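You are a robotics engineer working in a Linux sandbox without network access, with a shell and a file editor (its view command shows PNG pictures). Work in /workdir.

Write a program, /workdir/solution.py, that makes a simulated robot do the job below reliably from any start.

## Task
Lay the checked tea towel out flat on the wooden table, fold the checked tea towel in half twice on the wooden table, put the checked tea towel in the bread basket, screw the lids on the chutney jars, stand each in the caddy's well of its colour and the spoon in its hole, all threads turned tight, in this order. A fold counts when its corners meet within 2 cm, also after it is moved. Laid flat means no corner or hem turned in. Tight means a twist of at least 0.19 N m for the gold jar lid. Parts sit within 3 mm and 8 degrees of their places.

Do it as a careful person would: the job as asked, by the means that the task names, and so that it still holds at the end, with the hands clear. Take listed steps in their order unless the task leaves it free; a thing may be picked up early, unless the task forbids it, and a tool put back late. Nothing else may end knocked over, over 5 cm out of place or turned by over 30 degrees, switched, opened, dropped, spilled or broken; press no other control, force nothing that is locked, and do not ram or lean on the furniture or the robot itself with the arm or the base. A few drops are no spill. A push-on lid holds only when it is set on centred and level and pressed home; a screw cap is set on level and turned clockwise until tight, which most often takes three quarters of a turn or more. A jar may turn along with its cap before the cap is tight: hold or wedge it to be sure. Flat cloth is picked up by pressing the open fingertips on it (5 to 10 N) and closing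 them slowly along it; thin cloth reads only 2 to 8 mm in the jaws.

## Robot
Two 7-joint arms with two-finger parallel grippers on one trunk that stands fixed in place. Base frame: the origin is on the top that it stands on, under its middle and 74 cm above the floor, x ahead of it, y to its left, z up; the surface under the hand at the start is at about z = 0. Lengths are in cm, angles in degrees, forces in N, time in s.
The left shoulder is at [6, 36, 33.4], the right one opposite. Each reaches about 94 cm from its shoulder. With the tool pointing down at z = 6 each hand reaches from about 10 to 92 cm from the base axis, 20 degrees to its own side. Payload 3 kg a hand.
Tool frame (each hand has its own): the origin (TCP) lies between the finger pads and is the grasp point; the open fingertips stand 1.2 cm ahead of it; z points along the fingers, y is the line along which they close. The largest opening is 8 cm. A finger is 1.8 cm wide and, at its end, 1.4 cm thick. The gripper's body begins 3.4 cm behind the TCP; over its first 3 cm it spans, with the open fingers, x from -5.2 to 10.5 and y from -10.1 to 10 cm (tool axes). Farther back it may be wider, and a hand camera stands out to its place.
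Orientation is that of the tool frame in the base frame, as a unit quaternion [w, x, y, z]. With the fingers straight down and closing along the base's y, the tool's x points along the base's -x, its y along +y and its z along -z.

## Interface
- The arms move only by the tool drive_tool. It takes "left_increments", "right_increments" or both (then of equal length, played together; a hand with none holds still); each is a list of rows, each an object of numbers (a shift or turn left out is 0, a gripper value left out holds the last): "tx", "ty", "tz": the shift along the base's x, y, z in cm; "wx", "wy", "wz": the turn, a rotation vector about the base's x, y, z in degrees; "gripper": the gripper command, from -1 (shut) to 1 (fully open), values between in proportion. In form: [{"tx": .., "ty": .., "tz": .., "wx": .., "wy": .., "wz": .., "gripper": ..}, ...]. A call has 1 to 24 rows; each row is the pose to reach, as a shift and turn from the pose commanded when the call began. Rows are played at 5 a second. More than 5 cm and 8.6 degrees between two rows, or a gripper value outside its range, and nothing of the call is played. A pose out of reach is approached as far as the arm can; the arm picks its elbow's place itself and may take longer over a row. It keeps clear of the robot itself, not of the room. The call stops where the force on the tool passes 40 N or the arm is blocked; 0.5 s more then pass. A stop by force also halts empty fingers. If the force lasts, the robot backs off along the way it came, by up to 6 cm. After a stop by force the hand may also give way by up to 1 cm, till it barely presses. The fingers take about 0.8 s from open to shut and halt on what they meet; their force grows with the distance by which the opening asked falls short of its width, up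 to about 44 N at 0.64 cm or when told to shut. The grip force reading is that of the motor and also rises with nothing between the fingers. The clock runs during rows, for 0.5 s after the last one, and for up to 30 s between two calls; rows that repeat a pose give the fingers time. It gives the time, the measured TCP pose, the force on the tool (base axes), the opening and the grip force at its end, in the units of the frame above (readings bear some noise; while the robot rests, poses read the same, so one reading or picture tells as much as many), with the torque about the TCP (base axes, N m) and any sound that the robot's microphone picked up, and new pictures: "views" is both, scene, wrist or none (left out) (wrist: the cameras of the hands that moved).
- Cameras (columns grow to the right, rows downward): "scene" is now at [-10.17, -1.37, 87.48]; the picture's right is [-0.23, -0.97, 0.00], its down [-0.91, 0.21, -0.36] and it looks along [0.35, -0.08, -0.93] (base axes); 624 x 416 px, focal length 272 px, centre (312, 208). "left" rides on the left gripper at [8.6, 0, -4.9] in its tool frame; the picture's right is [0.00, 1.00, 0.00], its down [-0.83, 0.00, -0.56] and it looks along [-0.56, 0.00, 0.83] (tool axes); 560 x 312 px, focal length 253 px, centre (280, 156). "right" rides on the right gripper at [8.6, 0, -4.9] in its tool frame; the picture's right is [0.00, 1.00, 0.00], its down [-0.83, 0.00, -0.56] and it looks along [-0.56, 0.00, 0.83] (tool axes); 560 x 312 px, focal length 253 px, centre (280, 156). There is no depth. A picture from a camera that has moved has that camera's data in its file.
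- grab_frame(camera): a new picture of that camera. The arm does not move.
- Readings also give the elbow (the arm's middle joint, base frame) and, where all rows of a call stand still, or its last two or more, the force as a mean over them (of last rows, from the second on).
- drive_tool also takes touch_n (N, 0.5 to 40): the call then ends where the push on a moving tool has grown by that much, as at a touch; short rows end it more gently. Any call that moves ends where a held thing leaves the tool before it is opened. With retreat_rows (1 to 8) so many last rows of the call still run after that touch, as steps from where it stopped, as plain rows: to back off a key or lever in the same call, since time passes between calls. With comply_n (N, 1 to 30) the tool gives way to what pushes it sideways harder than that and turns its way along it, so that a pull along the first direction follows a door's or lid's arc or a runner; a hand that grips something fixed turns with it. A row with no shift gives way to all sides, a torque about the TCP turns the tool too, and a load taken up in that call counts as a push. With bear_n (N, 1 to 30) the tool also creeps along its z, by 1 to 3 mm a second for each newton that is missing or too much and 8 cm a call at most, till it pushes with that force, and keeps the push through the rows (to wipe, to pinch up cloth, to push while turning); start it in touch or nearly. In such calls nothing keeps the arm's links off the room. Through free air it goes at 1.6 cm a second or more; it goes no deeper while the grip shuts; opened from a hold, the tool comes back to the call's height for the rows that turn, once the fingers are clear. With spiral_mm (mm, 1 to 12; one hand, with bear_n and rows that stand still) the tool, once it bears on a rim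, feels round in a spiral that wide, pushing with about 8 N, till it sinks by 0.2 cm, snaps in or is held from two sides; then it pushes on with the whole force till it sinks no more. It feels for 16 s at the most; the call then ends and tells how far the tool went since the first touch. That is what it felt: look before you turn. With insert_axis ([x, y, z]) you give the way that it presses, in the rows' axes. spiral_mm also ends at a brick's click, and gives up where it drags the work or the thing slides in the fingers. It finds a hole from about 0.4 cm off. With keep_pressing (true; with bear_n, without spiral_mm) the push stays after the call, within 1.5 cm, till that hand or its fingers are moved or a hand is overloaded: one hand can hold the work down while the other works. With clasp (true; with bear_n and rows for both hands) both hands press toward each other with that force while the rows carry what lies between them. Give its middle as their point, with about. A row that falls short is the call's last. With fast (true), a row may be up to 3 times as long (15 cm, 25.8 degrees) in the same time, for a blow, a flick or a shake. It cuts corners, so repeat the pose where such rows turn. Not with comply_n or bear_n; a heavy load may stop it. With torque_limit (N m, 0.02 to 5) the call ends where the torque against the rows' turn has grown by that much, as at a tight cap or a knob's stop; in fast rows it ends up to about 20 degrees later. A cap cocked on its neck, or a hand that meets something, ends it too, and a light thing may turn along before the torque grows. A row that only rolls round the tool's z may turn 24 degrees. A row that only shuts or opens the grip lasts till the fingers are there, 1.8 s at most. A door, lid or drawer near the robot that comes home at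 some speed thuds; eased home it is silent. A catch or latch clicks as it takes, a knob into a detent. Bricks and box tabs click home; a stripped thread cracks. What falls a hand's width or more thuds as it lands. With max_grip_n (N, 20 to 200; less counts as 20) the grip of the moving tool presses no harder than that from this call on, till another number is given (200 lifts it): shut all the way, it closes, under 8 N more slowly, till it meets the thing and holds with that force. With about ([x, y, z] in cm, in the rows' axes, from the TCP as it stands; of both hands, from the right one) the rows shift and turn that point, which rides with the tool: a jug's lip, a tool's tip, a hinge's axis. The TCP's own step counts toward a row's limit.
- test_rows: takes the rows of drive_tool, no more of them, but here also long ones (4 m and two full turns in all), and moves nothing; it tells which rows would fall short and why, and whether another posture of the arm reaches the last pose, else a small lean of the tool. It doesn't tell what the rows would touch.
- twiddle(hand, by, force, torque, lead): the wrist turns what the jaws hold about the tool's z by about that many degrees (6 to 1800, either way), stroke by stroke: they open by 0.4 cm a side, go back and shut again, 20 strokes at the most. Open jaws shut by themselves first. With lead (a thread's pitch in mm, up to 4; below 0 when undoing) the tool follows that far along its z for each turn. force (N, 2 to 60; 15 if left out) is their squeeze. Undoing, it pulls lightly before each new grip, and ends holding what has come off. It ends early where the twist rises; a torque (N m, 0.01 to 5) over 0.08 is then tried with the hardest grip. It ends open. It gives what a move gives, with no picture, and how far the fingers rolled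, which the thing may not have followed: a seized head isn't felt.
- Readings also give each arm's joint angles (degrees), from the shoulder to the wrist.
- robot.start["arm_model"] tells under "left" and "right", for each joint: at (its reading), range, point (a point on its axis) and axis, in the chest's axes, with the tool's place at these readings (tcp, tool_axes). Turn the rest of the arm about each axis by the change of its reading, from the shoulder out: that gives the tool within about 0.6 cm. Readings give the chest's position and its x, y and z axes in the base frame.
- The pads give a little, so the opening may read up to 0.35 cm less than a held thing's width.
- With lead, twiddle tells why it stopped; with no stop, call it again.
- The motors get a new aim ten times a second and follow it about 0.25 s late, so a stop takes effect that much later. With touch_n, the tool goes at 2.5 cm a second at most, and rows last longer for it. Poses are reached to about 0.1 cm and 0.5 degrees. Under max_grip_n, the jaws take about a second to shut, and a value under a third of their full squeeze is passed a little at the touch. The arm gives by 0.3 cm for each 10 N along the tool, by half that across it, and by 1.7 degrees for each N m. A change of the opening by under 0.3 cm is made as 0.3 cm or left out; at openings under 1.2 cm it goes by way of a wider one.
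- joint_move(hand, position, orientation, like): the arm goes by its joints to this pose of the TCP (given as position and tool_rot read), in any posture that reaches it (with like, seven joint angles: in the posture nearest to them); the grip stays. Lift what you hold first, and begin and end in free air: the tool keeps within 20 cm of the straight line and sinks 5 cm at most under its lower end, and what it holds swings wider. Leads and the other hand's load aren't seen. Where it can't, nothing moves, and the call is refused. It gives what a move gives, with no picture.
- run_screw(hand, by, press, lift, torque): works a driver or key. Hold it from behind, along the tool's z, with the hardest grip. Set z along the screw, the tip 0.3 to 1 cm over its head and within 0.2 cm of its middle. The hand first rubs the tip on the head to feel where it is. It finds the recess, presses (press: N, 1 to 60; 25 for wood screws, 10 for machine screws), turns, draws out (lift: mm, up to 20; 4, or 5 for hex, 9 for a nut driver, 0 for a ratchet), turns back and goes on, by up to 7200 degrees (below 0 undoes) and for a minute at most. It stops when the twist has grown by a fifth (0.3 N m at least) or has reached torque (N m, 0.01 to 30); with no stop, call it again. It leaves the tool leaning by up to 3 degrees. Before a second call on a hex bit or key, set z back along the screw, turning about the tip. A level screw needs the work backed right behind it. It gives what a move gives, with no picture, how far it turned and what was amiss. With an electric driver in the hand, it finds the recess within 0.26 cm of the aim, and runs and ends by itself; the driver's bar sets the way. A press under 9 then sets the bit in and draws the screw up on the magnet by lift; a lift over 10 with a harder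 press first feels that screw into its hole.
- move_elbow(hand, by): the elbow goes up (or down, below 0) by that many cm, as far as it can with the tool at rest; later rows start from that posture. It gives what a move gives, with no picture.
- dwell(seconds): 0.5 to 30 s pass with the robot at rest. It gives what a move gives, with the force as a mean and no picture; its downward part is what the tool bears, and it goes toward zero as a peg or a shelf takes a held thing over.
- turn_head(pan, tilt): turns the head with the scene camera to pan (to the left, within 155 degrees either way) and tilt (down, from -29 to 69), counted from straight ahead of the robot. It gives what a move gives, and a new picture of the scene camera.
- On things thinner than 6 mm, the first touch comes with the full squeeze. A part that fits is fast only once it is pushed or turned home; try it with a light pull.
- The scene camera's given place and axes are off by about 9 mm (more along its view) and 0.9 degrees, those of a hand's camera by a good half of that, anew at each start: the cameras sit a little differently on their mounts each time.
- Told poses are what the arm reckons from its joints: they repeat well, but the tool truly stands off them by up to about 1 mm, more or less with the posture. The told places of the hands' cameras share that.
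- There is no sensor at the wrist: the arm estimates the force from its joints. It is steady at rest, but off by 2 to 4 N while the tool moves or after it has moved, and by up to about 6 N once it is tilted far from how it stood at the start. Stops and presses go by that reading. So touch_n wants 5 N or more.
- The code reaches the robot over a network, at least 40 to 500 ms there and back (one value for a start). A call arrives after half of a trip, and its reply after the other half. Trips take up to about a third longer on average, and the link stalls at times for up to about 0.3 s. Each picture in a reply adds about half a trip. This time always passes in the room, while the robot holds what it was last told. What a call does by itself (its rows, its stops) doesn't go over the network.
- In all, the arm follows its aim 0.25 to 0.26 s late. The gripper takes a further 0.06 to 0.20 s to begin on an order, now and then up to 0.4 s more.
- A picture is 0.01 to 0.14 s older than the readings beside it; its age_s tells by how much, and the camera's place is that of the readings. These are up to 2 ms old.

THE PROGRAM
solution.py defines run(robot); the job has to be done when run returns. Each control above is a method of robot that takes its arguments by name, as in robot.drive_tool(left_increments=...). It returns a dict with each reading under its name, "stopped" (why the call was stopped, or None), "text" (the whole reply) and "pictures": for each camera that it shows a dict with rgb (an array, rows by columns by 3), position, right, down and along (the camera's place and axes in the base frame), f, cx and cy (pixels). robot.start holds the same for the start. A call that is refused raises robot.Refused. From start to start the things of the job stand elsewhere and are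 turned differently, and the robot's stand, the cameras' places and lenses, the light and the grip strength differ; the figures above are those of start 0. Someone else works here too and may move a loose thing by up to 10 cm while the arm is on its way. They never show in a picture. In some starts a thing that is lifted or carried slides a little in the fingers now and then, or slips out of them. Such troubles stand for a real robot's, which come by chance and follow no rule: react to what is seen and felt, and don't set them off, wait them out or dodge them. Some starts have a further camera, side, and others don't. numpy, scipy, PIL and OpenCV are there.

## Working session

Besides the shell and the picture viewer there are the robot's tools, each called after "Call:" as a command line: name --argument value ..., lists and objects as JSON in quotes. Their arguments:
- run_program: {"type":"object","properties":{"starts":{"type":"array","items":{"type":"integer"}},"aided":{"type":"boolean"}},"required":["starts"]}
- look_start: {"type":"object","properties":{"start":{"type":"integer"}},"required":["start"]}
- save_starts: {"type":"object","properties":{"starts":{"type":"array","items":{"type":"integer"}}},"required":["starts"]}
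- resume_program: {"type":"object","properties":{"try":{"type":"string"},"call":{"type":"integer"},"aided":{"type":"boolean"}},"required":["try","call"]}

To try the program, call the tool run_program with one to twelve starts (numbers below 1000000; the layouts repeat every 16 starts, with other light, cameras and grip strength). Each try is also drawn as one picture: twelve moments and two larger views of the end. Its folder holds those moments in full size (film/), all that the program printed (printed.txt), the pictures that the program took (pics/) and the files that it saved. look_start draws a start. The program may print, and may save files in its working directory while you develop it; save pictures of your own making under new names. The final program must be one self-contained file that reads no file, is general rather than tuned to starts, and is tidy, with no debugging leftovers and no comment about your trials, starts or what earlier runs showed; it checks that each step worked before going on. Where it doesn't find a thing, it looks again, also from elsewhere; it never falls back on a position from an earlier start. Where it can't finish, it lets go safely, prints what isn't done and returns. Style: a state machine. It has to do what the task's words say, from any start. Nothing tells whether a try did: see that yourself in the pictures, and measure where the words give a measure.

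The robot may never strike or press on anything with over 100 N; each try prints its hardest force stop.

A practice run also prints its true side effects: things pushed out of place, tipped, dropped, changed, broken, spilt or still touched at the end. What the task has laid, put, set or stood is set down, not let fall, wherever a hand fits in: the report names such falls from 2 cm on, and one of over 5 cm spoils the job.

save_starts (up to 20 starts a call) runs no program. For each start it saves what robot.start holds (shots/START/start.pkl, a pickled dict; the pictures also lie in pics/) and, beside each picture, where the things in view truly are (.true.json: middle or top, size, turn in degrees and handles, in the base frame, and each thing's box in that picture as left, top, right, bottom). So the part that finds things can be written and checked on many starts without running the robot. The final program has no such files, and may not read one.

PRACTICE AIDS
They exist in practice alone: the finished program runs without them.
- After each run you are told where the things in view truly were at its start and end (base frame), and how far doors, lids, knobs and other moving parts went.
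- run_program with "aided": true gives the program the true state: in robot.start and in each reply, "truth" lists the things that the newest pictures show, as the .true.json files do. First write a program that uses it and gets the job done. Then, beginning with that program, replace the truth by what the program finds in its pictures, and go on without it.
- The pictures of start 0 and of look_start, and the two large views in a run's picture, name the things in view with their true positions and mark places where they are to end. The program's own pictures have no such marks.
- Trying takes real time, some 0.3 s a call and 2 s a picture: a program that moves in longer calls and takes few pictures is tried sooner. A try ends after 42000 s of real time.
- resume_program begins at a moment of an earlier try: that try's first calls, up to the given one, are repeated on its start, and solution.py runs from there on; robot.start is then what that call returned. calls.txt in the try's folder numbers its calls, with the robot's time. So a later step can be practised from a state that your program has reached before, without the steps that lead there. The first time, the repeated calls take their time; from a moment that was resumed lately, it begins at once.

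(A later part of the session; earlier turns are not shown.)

View /tmp/m.png

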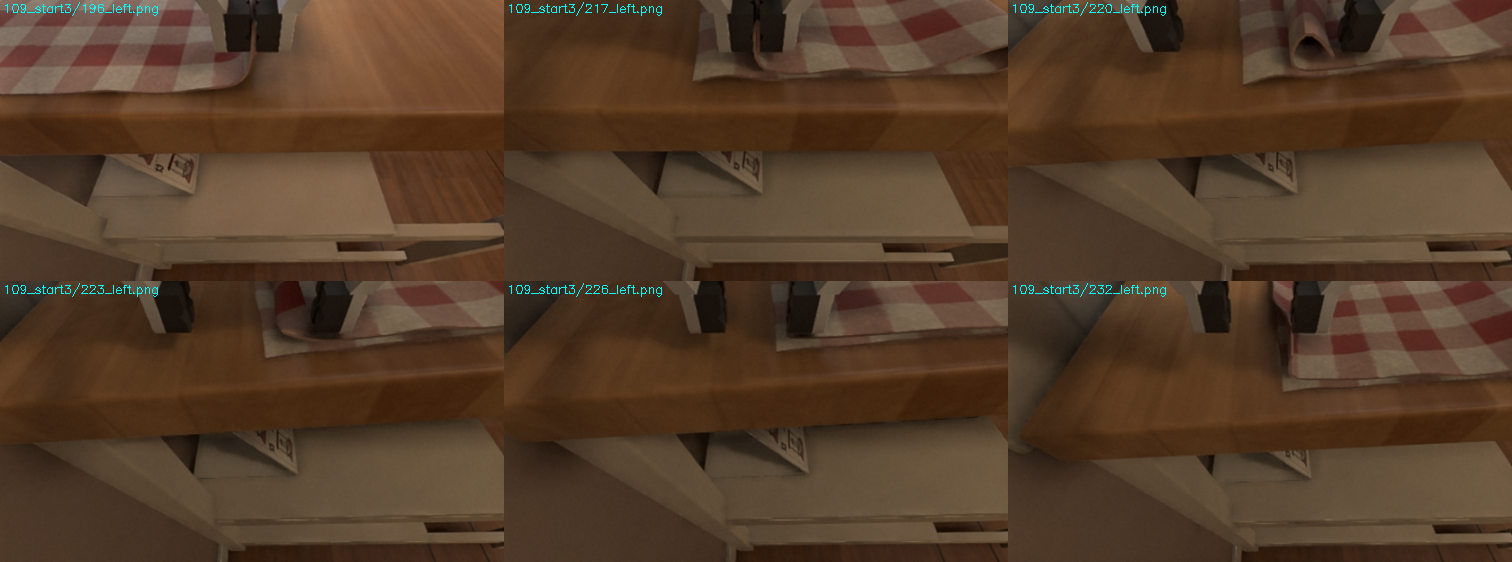

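```bash
cd /workdir; ls; wc -l src/*
```

```text
__pycache__
dev
old
pics
runs
shots
solution.py
src
start0
summ.py
  191 src/a_base.py
   97 src/b_view.py
  202 src/c_parts.py
  145 src/d_towel.py
   36 src/e_basket.py
  166 src/f_robot.py
  496 src/g_towel.py
  396 src/h_jars.py
   38 src/z_main.py
 1767 total
```

```bash
cd /workdir; cat src/g_towel.py
```

```text
# ---------------------------------------------------------------- the towel

CLEAR_AREA = vec(57.0, 29.2)  # the middle of the free part of the table that both hands reach
HANG_HEIGHT = 53.0
EDGE_INSET, EDGE_OPENING = 3.9, 4.5  # how far inside an edge the inner finger is set, and the jaws' opening
CRUMPLED, FLAT, HALVED, QUARTERED, IN_BASKET = range(5)
SIZE = {FLAT: (WIDTH, LENGTH), HALVED: (WIDTH / 2 + 0.5, LENGTH + 0.3), QUARTERED: (WIDTH / 2 + 0.6, LENGTH / 2 + 0.6)}
LAYERS = {FLAT: 1, HALVED: 2, QUARTERED: 4}
PLACE = {FLAT: vec(59.3, 29.8), HALVED: vec(53.9, 32.4)}  # where its middle should lie
LEEWAY = {FLAT: vec(0.8, 0.9), HALVED: vec(0.7, 0.5)}
FLAP = 4.3  # how much cloth a fold takes into the jaws


def abreast(span, stations):
    """Paths for both hands side by side along y, from stations (x, y of the middle, z, tilt toward +x, lean).

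    The lean tips the right hand, and with it its camera, over the towel and away from what stands beside it.
    """
    return {"left": [pose((x, y + span / 2), z, -90, 0, tilt) for x, y, z, tilt, _ in stations],
            "right": [pose((x, y - span / 2), z, 90, -lean, -tilt) for x, y, z, tilt, lean in stations]}


def hanging_from(xy, z=HANG_HEIGHT):
    """The left hand's pose for holding the towel up over a place, leaning outward to keep the wrist low."""
    return pose(xy, z, heading(np.asarray(xy) - SHOULDER["left"]), 50 * z / HANG_HEIGHT)


def across_corner(corner, opening):
    """The grasp that closes across a corner's axis, with both fingers on the cloth."""
    return pose(corner.xy + (opening - 1.2) * toward(corner.inward), 0, corner.inward)


def along_edge(corner, side, offset=2.0):
    """The grasp that gathers an edge next to its corner; `side` is 1 for the corner's left edge, -1 for its right."""
    along, inward = corner.inward + 45 * side, corner.inward - 45 * side
    return pose(corner.xy + offset * toward(along) + (EDGE_INSET - EDGE_OPENING / 2) * toward(inward), 0, along)


def near_grasp(hand, corner):
    """The grasp at this hand's end of an edge that faces the robot."""
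    return along_edge(corner, 1 if hand == "right" else -1)


class TowelWork:
    """States for the towel. Each one returns the state that follows.

    The towel is hung from one corner to find the opposite one, stretched between these two to bring
    out a third, and spread from a long edge. Both hands fold it, and the right one trails it into the basket.
    """

    def __init__(self, worker):
        self.worker = worker
        self.stage = CRUMPLED
        self.towel = None
        self.box = None
        self.basket = None
        self.laid = False  # whether the towel lies as `lay_flat` left it
        self.crease = -90.0  # the heading from the folded towel's middle to its last crease
        self.insets = itertools.cycle((2.7, 3.2, 2.3))  # how far inside that crease the inner finger is set
        overview = Towel(View(worker.reading["pictures"]["scene"], Lens()), vec(37, -20), 55, last_row=np.inf)
        self.place = overview.centre if overview.found else CLEAR_AREA  # where the towel was last seen

    def undone(self):
        return ["laying the towel flat", "folding the towel once", "folding the towel again",
                "putting the towel in the basket"][self.stage:]

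    # ---- looking

    def look(self, hand, xy, height, reach=32.0):
        """The towel as seen from above a place."""
        yaws = [0.0] if norm(xy - CLEAR_AREA) < 1 else heading(xy - SHOULDER[hand]) + vec(0, -40, 40)
        self.worker.travel(hand, [view_pose(xy - height * math.tan(math.radians(27.5 + lean)) * toward(yaw), height, yaw, lean)
                                  for lean in (-18.5, -5, 10) for yaw in yaws], over=14.0)
        return Towel(self.worker.view(hand), xy, reach)

    def look_over(self, xy):
        """The towel as seen over a place by the hand on that side, with the other one out of the way."""
        if xy[1] < -34:
            self.worker.park("left")
            return Towel(self.worker.look_down("right", xy, 42, -26.0, over=22.0), xy)
        self.worker.park("right")
        return self.look("left", CLEAR_AREA if norm(xy - CLEAR_AREA) < 12 else xy, 47 if xy[1] > 0 else 38)

    def find_towel(self):
        """Looks from one place after another till a picture shows all of the towel."""
        places = [self.place, CLEAR_AREA, vec(35, 0), vec(28, -22), vec(35, -55), vec(30, 30)]
        for _ in range(9):
            xy = places.pop(0)
            with contextlib.suppress(OutOfReach):
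                towel = self.look_over(xy)
                if towel.found and towel.area > 60:
                    self.towel, self.place = towel, towel.centre
                    if towel.whole or norm(towel.centre - xy) < 3:
                        return towel
                    places.insert(0, towel.centre)
            places.append(xy)
        raise Setback("the towel is not to be seen")

    def look_at_basket(self):
        """Looks down from one place after another till the basket is seen from above; returns that view."""
        places = [vec(25, -55), vec(30, -75), vec(30, -30), vec(50, -70)]
        places = places if self.basket is None else [self.basket.centre] + places
        while places:
            xy = places.pop(0)
            with contextlib.suppress(OutOfReach):
                view = self.worker.look_down("right", xy, 42, -26.0, over=22.0)
                self.basket = find_basket(view, xy, 22)
                if self.basket is not None:
                    return view
        raise Setback("the basket is not to be seen")

    def look_close(self, hand):
        """The towel as the hand sees it from over its grasp; it has to lie where it was seen before."""
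        here = self.worker.pose(hand)[:2]
        towel = Towel(self.worker.view(hand), here, 16.0)
        if towel.found:
            rim = towel.outline[towel.grid.at(towel.in_sight, towel.outline) > 0.9]
            gaps = np.linalg.norm(rim[::3, None] - self.towel.outline[::3], axis=2).min(axis=1)
            if len(gaps) and np.percentile(gaps, 60) < 1.2:
                return towel
        raise Setback("the towel is no longer where it was")

    def confirm(self, hand, corner):
        """The same corner as the hand's camera sees it from close by."""
        return next((seen for seen in self.look_close(hand).corners() if norm(seen.xy - corner.xy) < 2.0), corner)

    def misfit(self, stage):
        """How far the towel's outline is from the rectangle that it makes at this stage."""
        self.box, stray = self.towel.rectangle()
        size = vec(self.box.depth, self.box.breadth)
        return max(stray, *np.abs((np.sort(size) if stage == QUARTERED else size) - SIZE[stage]))

    def near_edge(self):
        """The true corners of a long edge that faces the robot, one for each hand, or None."""
        for right, left in itertools.permutations(self.towel.corners(), 2):
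            along = heading(left.xy - right.xy)
            turns = (nearest_turn(right.inward - along + 45, 0), nearest_turn(left.inward - along + 135, 0))
            if LENGTH - 3.5 < norm(left.xy - right.xy) < LENGTH + 1 and abs(along - 90) < 30 and max(map(abs, turns)) < 22:
                return {"left": left, "right": right}
        return None

    def free_corner(self, hand):
        """A corner of the towel, or else one of its tips, that this hand can pinch; or None."""
        towel = self.towel
        tips = [towel.tip(toward(heading(vec(55, 10) - towel.centre) + turn)) for turn in (0, 60, -60, 120, -120, 180)]
        return next((corner for corner in towel.corners(0.6) + tips if norm(corner.xy - SHOULDER[hand]) > 42
                     and self.placed(hand, across_corner(corner, 5.0)) is not None), None)

    # ---- handling

    def placed(self, hand, grasp, leans=(0, -8, -15, -25)):
        """The grasp within the wrist's range and at the least lean that keeps the hand clear, or None."""
        middle = mid_yaw(hand, grasp)
        yaw = np.clip(nearest_turn(grasp[3], middle), middle - YAW_RANGE + 8, middle + YAW_RANGE - 8)
        options = [pose(grasp, 1.3, yaw, lean) for lean in leans if 33 < norm(grasp[:2] - SHOULDER[hand]) < 78]
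        return next((p for p in options if self.worker.is_free(p)), None)

    def hover(self, grasps, opening):
        """Brings the hands over their grasps; returns these as the hands can take them."""
        grasps = {hand: self.placed(hand, p) for hand, p in grasps.items()}
        if any(p is None for p in grasps.values()):
            raise Setback("there is no room for the hand at the towel")
        for hand in sorted(grasps):
            self.worker.travel(hand, at_height(grasps[hand], 13), over=13, opening=opening)
        return grasps

    def pinch_corner(self, hand, corner):
        """Pinches a corner across its axis, a little wider and farther in after each miss."""
        for opening in (5.0, 5.5, 6.0):
            grasp = self.hover({hand: across_corner(corner, opening)}, opening)[hand]
            corner = self.confirm(hand, corner)
            if self.worker.pinch({hand: pose(across_corner(corner, opening), *grasp[2:])}, opening):
                return
        raise Setback("the towel's corner could not be pinched")

    def pinch_edges(self, corners, grasp_at):
        """Pinches next to these corners, given for each hand. A hand that misses tries again, wider."""
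        grasps = self.hover({hand: grasp_at(hand, corner) for hand, corner in corners.items()}, EDGE_OPENING)
        grasps = {hand: pose(grasp_at(hand, self.confirm(hand, corners[hand])), *p[2:]) for hand, p in grasps.items()}
        for extra in (0.0, 0.5, 1.0):
            if self.worker.pinch(grasps, EDGE_OPENING + extra):
                return
            grasps = {hand: p for hand, p in grasps.items() if not self.worker.has_cloth(hand)}
        raise Setback("the towel could not be pinched")

    def span(self):
        return norm(self.worker.pose("left")[:2] - self.worker.pose("right")[:2])

    def tauten(self, longest):
        """Draws the left hand away from the right till the cloth pulls; returns how far apart they end."""
        worker = self.worker
        left, right = worker.pose("left"), worker.pose("right")
        if not worker.move(left=pose((left[0], right[1] + longest), *left[2:]), step=0.4, opening=0, touch_n=6):
            worker.move(left=shifted(worker.pose("left"), (0, -1.0)), opening=0)
        worker.check_cloth(*HANDS)
        return self.span()

    def slide(self, xy, shift, layers):
        """Presses the left hand's open fingertips on the towel here and draws it along."""
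        worker = self.worker
        yaws = nearest_turn(heading(shift), mid_yaw("left", xy), 180) + vec(0, 30, -30, 60, -60, 90, -90)
        presses = [pose(xy, 0, yaw, 15 * math.cos(math.radians(yaw))) for yaw in yaws]
        presses = [at_height(p, contact_height(p, layers) - 0.3) for p in presses]
        press = next((p for p in presses if worker.is_free(p, 8.0) and worker.is_free(shifted(p, shift), 8.0)), None)
        if press is None:
            raise Setback("there is no room for the hand at the towel")
        worker.travel("left", at_height(press, 3), over=12, opening=8.0)
        worker.move(left=press, step=0.3)
        count = min(MAX_ROWS, math.ceil(norm(shift) / 0.7))
        worker.play({"left": [dict(zip(ROW_KEYS, shift * i / count)) for i in range(1, count + 1)]})
        worker.move(left=shifted(worker.pose("left"), -unit(shift), 10))
        self.place = self.place + shift

    def fold_over(self, way, length, breadth, holds, top):
        """Takes the edge from which `way` points into the towel, and lays it on the opposite one.

        `holds` gives for each hand how far left of the middle it takes hold, and its lean at the
        start and at the end. The lift to the height `top` draws the opposite edge within reach.
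        """
        worker, layers = self.worker, LAYERS[self.stage]
        origin = self.box.centre - length / 2 * way

        def at(hand, along, z, done):
            side, *leans = holds[hand]
            xy = origin + along * way + side * left_of(way)
            yaw = nearest_turn(heading(-side * left_of(way)), mid_yaw(hand, xy))
            return pose(xy, z, yaw, np.interp(done, (0, 1), leans))

        def paths(stations):
            return {hand: [at(hand, *station) for station in stations] for hand in HANDS}

        if not all(worker.is_free(at(hand, FLAP - 2.75, FINGERTIP, 0)) for hand in HANDS):
            raise Setback("there is no room for the hands at the towel")
        for hand, z in zip(HANDS, (13, 8)):
            worker.travel(hand, at(hand, FLAP - 2.75, z, 0), over=z + 2, opening=5.5)
        self.look_close("left")
        worker.scoop({hand: at(hand, FLAP, 0, 0) for hand in HANDS}, -way, 5.5, layers)
        if not all(worker.holds(hand, 0.1 if layers == 1 else 0.42, 2.0) for hand in HANDS):
            raise Setback("the pinch did not take all layers")
        self.stage, stage = CRUMPLED, self.stage
        worker.carry(**paths([(FLAP, 8, 0), (2.5, 0.6 * top, 0.5), (2.0, top, 1)]), step=2.5)
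        end, way = self.far_edge(origin + (length / 2 + 1.5) * way, way, breadth)
        origin, radius, low = end - length / 2 * way, length / 2 - FLAP, 2.2 + 2 * PLY * layers
        worker.carry(**paths([(along * radius, FINGERTIP + up * radius, 1) for along, up in ((0.05, 1.17), (0.43, 0.97), (0.81, 0.5))]
                             + [(radius - 0.7, low + 2, 1), (radius, low, 1)]), step=2.0)
        self.wipe_open({hand: at(hand, radius, low, 1) for hand in HANDS}, way, 2 * layers)
        self.stage, self.place = stage + 1, end - length / 4 * way
        return end, way

    def far_edge(self, guess, way, breadth):
        """The middle of the edge that trails on the table, and the direction toward it, from its corners."""
        towels = [Towel(self.worker.view(hand), guess, breadth / 2 + 8, last_row=np.inf) for hand in HANDS]
        corners = sorted((corner for towel in towels if towel.found for corner in towel.corners(0.5)),
                         key=lambda corner: -corner.likeness)
        ends = {}
        for side, corner in itertools.product((-1, 1), corners):
            if (norm(corner.xy - guess - side * breadth / 2 * left_of(way)) < 6
                    and abs(nearest_turn(corner.inward - heading(-way) - 45 * side, 0)) < 15):
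                ends.setdefault(side, corner)
        if len(ends) == 2:
            return (ends[1].xy + ends[-1].xy) / 2, left_of(unit(ends[-1].xy - ends[1].xy))
        for side, corner in ends.items():
            way = -toward(corner.inward - 45 * side)
            return corner.xy - side * breadth / 2 * left_of(way), way
        raise Setback("the edge to fold onto is not to be seen")

    def wipe_open(self, holds, way, layers):
        """Lets go of a folded-over edge; the trailing finger wipes its turned-back hem open and presses it."""
        steps = [(-0.6, 0.7, 1.5), (-1.2, 0.7, 3.5), (-1.6, 0.7, 5.5), (-1.6, 0.6, 7.0), (-1.6, 0.5, 7.0)]
        steps += [(along, 0.25, 6.0 - along) for along in np.linspace(-1, 3.3, 6)]
        steps += [(3.3, up, 2.7) for up in (0.1, -0.05, -0.2, -0.28, -0.28, 1.0, 3.0)]

        def at(p, along, up, width, roll):
            z = contact_height(p, layers) + up + (width / 2 + 1.4) * math.sin(math.radians(roll))
            return tipped(pose(p[:2] + (along + width / 2 - 1.2 * math.sin(math.radians(roll))) * way, z, *p[3:]), way, roll)

        self.worker.play_grips({hand: [p] + [at(p, *step, min(2.0 * i, 6.0)) for i, step in enumerate(steps, 1)]
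                                for hand, p in holds.items()}, [width for _, _, width in steps])
        self.worker.move(**{hand: shifted(self.worker.pose(hand), -3 * way, 8) for hand in holds})

    def press_corner(self, end, way, side):
        """Strokes down the corner that lies so far left of the middle of the edge just laid, with shut fingers."""
        worker = self.worker
        press = pose(end - way + (side - math.copysign(1.0, side)) * left_of(way), 0, heading(way) - 90)
        press[2] = contact_height(press, LAYERS[self.stage])
        worker.park("right")
        worker.travel("left", shifted(press, -2.6 * way, 3), over=10, opening=0)
        worker.move(left=[shifted(press, -2.4 * way, 0.7), shifted(press, z=0.25)], step=1.0)
        worker.move(left=[shifted(press, z=-0.2), shifted(press, z=0.4)], step=0.3)
        worker.lift("left", 8)

    # ---- states

    def survey(self):
        """Looks at the towel and picks the step that brings it on from how it lies."""
        towel = self.find_towel()
        if self.stage < HALVED or self.misfit(self.stage) > 2.2:
            self.stage = FLAT if self.misfit(FLAT) < 1.0 and towel.evenness(self.box) > 0.78 else CRUMPLED
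        if self.stage == QUARTERED:
            return self.put_in_basket
        if self.stage != CRUMPLED:
            if (np.abs(self.box.centre - PLACE[self.stage]) > LEEWAY[self.stage]).any():
                return self.bring_back
            return self.fold_once if self.stage == FLAT else self.fold_again
        if self.laid and self.misfit(FLAT) < 3.5 and self.box.point(self.box.depth / 2, 0)[0] < 72:
            return self.smooth
        edge = self.near_edge()
        if edge and not self.laid and all(self.placed(hand, near_grasp(hand, edge[hand])) is not None for hand in HANDS):
            return self.lay_flat
        return self.hang_from_corner

    def fetch(self):
        """Draws a towel that the left hand cannot reach toward the middle of the table."""
        worker = self.worker
        corner = self.free_corner("right")
        if corner is None:
            raise Setback("the towel lies out of reach")
        worker.park("left")
        self.pinch_corner("right", corner)
        held = worker.pose("right")
        worker.carry(right=[at_height(held, 14), pose((39, max(held[1], -30)), 16, 0), pose((41, 2), 4, 45)])
        worker.release(["right"])
        self.place = vec(38, -12)
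        return self.survey

    def hang_from_corner(self):
        """Lifts the towel by one corner and trails it down, so that the opposite corner comes to lie at its end."""
        worker, towel = self.worker, self.towel
        corner = self.free_corner("left")
        if corner is None:
            return self.fetch
        worker.park("right")
        self.pinch_corner("left", corner)
        start, held = vec(42, -14), worker.pose("left")
        over = np.clip(towel.centre, (34, -24), (49, 36))
        worker.carry(left=[at_height(held, 8), hanging_from((held[:2] + over) / 2, 26), hanging_from(over),
                           hanging_from((41, (over[1] + start[1]) / 2)), hanging_from(start)], step=4.0)
        self.place, self.laid = CLEAR_AREA, False
        worker.carry(left=[hanging_from((43, -8), 41), pose((47, 16), 27, -70, 20), pose((54, 51), 14, -90)], step=3.0)
        return self.stretch_diagonal

    def stretch_diagonal(self):
        """Takes the towel's end with the right hand and lays it down from its diagonal, the side corners trailing."""
        worker = self.worker
        self.towel = self.look("right", vec(49, 18), 32)
        if not self.towel.found:
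            raise Setback("the towel's end is not to be seen")
        self.pinch_corner("right", self.towel.tip(vec(0, -1)))
        worker.carry(**abreast(32, [(48, 29, 18, 0, 0), (47, 24, 31, 0, 0)]))
        span = self.tauten(45)
        y = 8.0 + span / 2
        worker.carry(**abreast(span, [(56, y, 31, 25, 15), (71, y, 31, 55, 15)]), step=4.0)
        paths = abreast(span, [(71, y, 25, 55, 20), (65, y, 21, 40, 20), (55, y, 12, 15, 15), (45, y, 4.5, 0, 5)])
        paths["left"].append(pose((41, 47), 3, -90))
        paths["right"].append(pose((40, 7), 3, 90))
        worker.carry(**paths, step=2.5)
        worker.release(["left"])
        return self.spread_from_edge

    def spread_from_edge(self):
        """Takes the other end of the long edge that the right hand holds, and spreads the towel from that edge."""
        worker = self.worker
        self.towel = towel = self.look("left", CLEAR_AREA, 47)
        held = worker.pose("right")[:2]
        corners = [corner for corner in towel.corners() if 31.5 < norm(corner.xy - held) < 40
                   and corner.xy[0] > held[0] + 8] if towel.found else []
        if not corners:
            worker.release(["right"])
            return self.survey
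        short_side = -math.copysign(1, nearest_turn(heading(held - corners[0].xy) - corners[0].inward, 0))
        self.pinch_edges({"left": corners[0]}, lambda _, corner: shifted(along_edge(corner, short_side, 1.3), yaw=180))

        def crosswise(span, stations):
            paths = abreast(span, stations)
            return dict(paths, left=[pose(p, p[2], 0, p[5], -25) for p in paths["left"]])

        worker.carry(left=[at_height(worker.pose("left"), 8)], right=[pose((44, 10), 10, 90)])
        worker.carry(**crosswise(29, [(48, 25, 22, 0, 0), (44, 25, 35, 0, 0)]))
        paths = crosswise(self.tauten(32), [(40, 27.5, 35, 0, 0), (40, 27.5, 29, 0, 0), (57, 27.5, 22, 30, 15)])
        paths["left"] += [pose((60, 44), 19, 0, 25, -25), pose((65, 44), 12, 10, 15, -15), pose((66, 44), 3.5, 10, 15)]
        paths["right"] += [pose((59, 15), 19, 80, -5, -25), pose((63, 19), 12, 50, 15), pose((64, 20), 3.5, 50, 15)]
        worker.carry(**paths)
        worker.release(HANDS)
        return self.survey

    def lay_flat(self):
        """Takes the clean near edge by both ends and lays the towel down toward the robot."""
        worker = self.worker
        self.pinch_edges(self.near_edge(), near_grasp)
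        span, y = LENGTH - 4.2, CLEAR_AREA[1]
        worker.carry(**abreast(min(span, self.span()), [(47, y, 18, 0, 0), (52, y, 33, 15, 15)]), step=4.0)
        worker.carry(**abreast(span, [(72, y, 33, 55, 15)]), step=4.0)
        worker.carry(**abreast(span, [(72, y, 29, 55, 15), (67, y, 26, 45, 15), (57, y, 16.5, 20, 10),
                                      (46, y, 5, 0, 0), (42, y, 1.75, 0, 0)]), step=2.5)
        worker.play({hand: [{"tx": -w / 2, "gripper": gripper_value(w)} for w in (0, 1.25, 2.5, 2.5)] for hand in HANDS})
        worker.release(HANDS, 2.5)
        self.laid = True
        return self.survey

    def smooth(self):
        """Slides the towel by its far edge, which draws out what is tucked under at the near one."""
        self.slide(self.box.point(self.box.depth / 2 - 2.2, 0), 4.3 * self.box.ahead, 1)
        return self.survey

    def bring_back(self):
        """Slides the towel by its leading side to where the hands can work on it."""
        box = self.box
        shift = PLACE[self.stage] - box.centre
        shares = np.abs([unit(shift) @ box.ahead, unit(shift) @ box.left])
        room = (vec(box.depth, box.breadth) / 2 - np.maximum(3.5, 1.5 + 5.4 * shares[::-1])) / (shares + 1e-6)
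        self.slide(box.centre + room.min() * unit(shift), shift, LAYERS[self.stage])
        return self.survey

    def fold_once(self):
        """Lays the near edge on the far one."""
        holds = {"left": (LENGTH / 2 - 1.3, 0, 0), "right": (2.3 - LENGTH / 2, 8, -15)}
        end, way = self.fold_over(self.box.ahead, WIDTH, LENGTH, holds, 18.5)
        for side in (LENGTH / 2, -LENGTH / 2):
            self.press_corner(end, way, side)
        return self.survey

    def fold_again(self):
        """Lays the strip's right end on its left one. The hands lean apart to keep the wrists clear of each other."""
        self.worker.move(left=[pose((58, 36), 30, -90), pose((58, 34), 20, self.box.yaw - 180, 22)])
        end, way = self.fold_over(self.box.left, LENGTH, self.box.depth, {"left": (-6.4, 22, 22), "right": (6.2, 14, 14)}, 26.5)
        self.crease = heading(-way)
        self.press_corner(end, way, -self.box.depth / 2)
        return self.survey

    def put_in_basket(self):
        """Takes the towel by its last crease and trails it along the table and over the rim, so that it stays flat."""
        worker, box, opening = self.worker, self.box, 4.4
        worker.park("left")
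        self.look_at_basket()
        self.crease = nearest_turn(box.yaw + 90 * (box.breadth > box.depth), self.crease, 180)
        forward = toward(self.crease)
        pin = pose(box.centre + (max(box.depth, box.breadth) / 2 - next(self.insets)) * forward, 0, self.crease + 90)
        pin = self.placed("right", pin)
        if pin is None:
            raise Setback("there is no room for the hand at the towel")
        worker.travel("right", at_height(shifted(pin, opening / 2 * forward), 13), over=14, opening=opening)
        self.look_close("right")
        worker.scoop({"right": pin}, forward, opening, 4)
        worker.check_cloth("right")
        lane = [pose((44, 11), 5.5, -35, 0, 15), pose((40.5, 4), 6.5, -15, 0, 15), pose((39.5, -8), 6, 0, 0, 15),
                pose((40, -34), 6, 0, 0, 15), pose((40.3, -40), 9, 0, 0, 15), pose((41, -54), 9.5, 5, 0, 15)]
        for p in lane:
            if p[1] < pin[1] - 3:
                worker.carry(right=p, step=2.5)
                self.place, self.crease = p[:2] - 8 * toward(p[3] - 90), p[3] - 90
        path = self.way_into_basket()
        worker.carry(right=path[:-1], step=2.0)
        self.place, self.crease = self.basket.centre, self.basket.yaw - 180
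        worker.move(right=path[-1], step=1.0, opening=0, touch_n=10)
        worker.release(["right"], 4.0, 20.0)
        return self.check_basket

    def way_into_basket(self):
        """A path that swings wide, so that the towel comes in line with the basket before it is drawn in."""
        basket = self.basket
        turn = pose((max(44, basket.point(21, 0)[0]), basket.point(23, -7)[1]), 9.5, -15, 0, 15)
        stations = [(17, -6, 9, -70, 0), (8, -2.5, 8, -90, 0.5), (0, -1.3, 6.5, -90, 1), (-5.5, -0.8, 5.5, -90, 1),
                    (-8, -0.5, 3.5, -90, 1)]
        for lean in (15, 22, 30):
            path = [turn] + [pose(basket.point(ahead, left), z, basket.yaw + yaw, -share * lean, 15 * (1 - share))
                             for ahead, left, z, yaw, share in stations]
            if self.worker.reaches("right", path):
                return path
        raise OutOfReach("the basket is out of reach")

    def check_basket(self):
        towel = Towel(self.look_at_basket(), self.basket.centre, z=BASKET_FLOOR + 1.0)
        if towel.found:
            self.place = towel.centre
            local = (towel.outline - self.basket.centre) @ np.array([self.basket.ahead, self.basket.left]).T
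            if (np.abs(local) < (BASKET_LENGTH / 2, BASKET_WIDTH / 2)).all():
                self.stage = IN_BASKET
                return None
        raise Setback("the towel does not lie inside the basket")

    def recover(self):
        """Lays down what the hands still hold, and gets them clear."""
        worker = self.worker
        holding = [hand for hand in HANDS if worker.has_cloth(hand) and worker.pose(hand)[2] > 10]
        for hand in HANDS:
            if hand not in holding:
                worker.release([hand])
                worker.park(hand)
        if holding:
            high = float(np.clip(max(worker.pose(hand)[2] for hand in holding), 12, 35))
            paths = abreast(float(np.clip(self.span(), 20, 28)), [(46, 27, high, 0, 0), (53, 27, 3.5, 0, 0)])
            worker.move(**{hand: paths[hand] for hand in holding}, step=3.0)
            self.place = CLEAR_AREA
            worker.release(holding)
```

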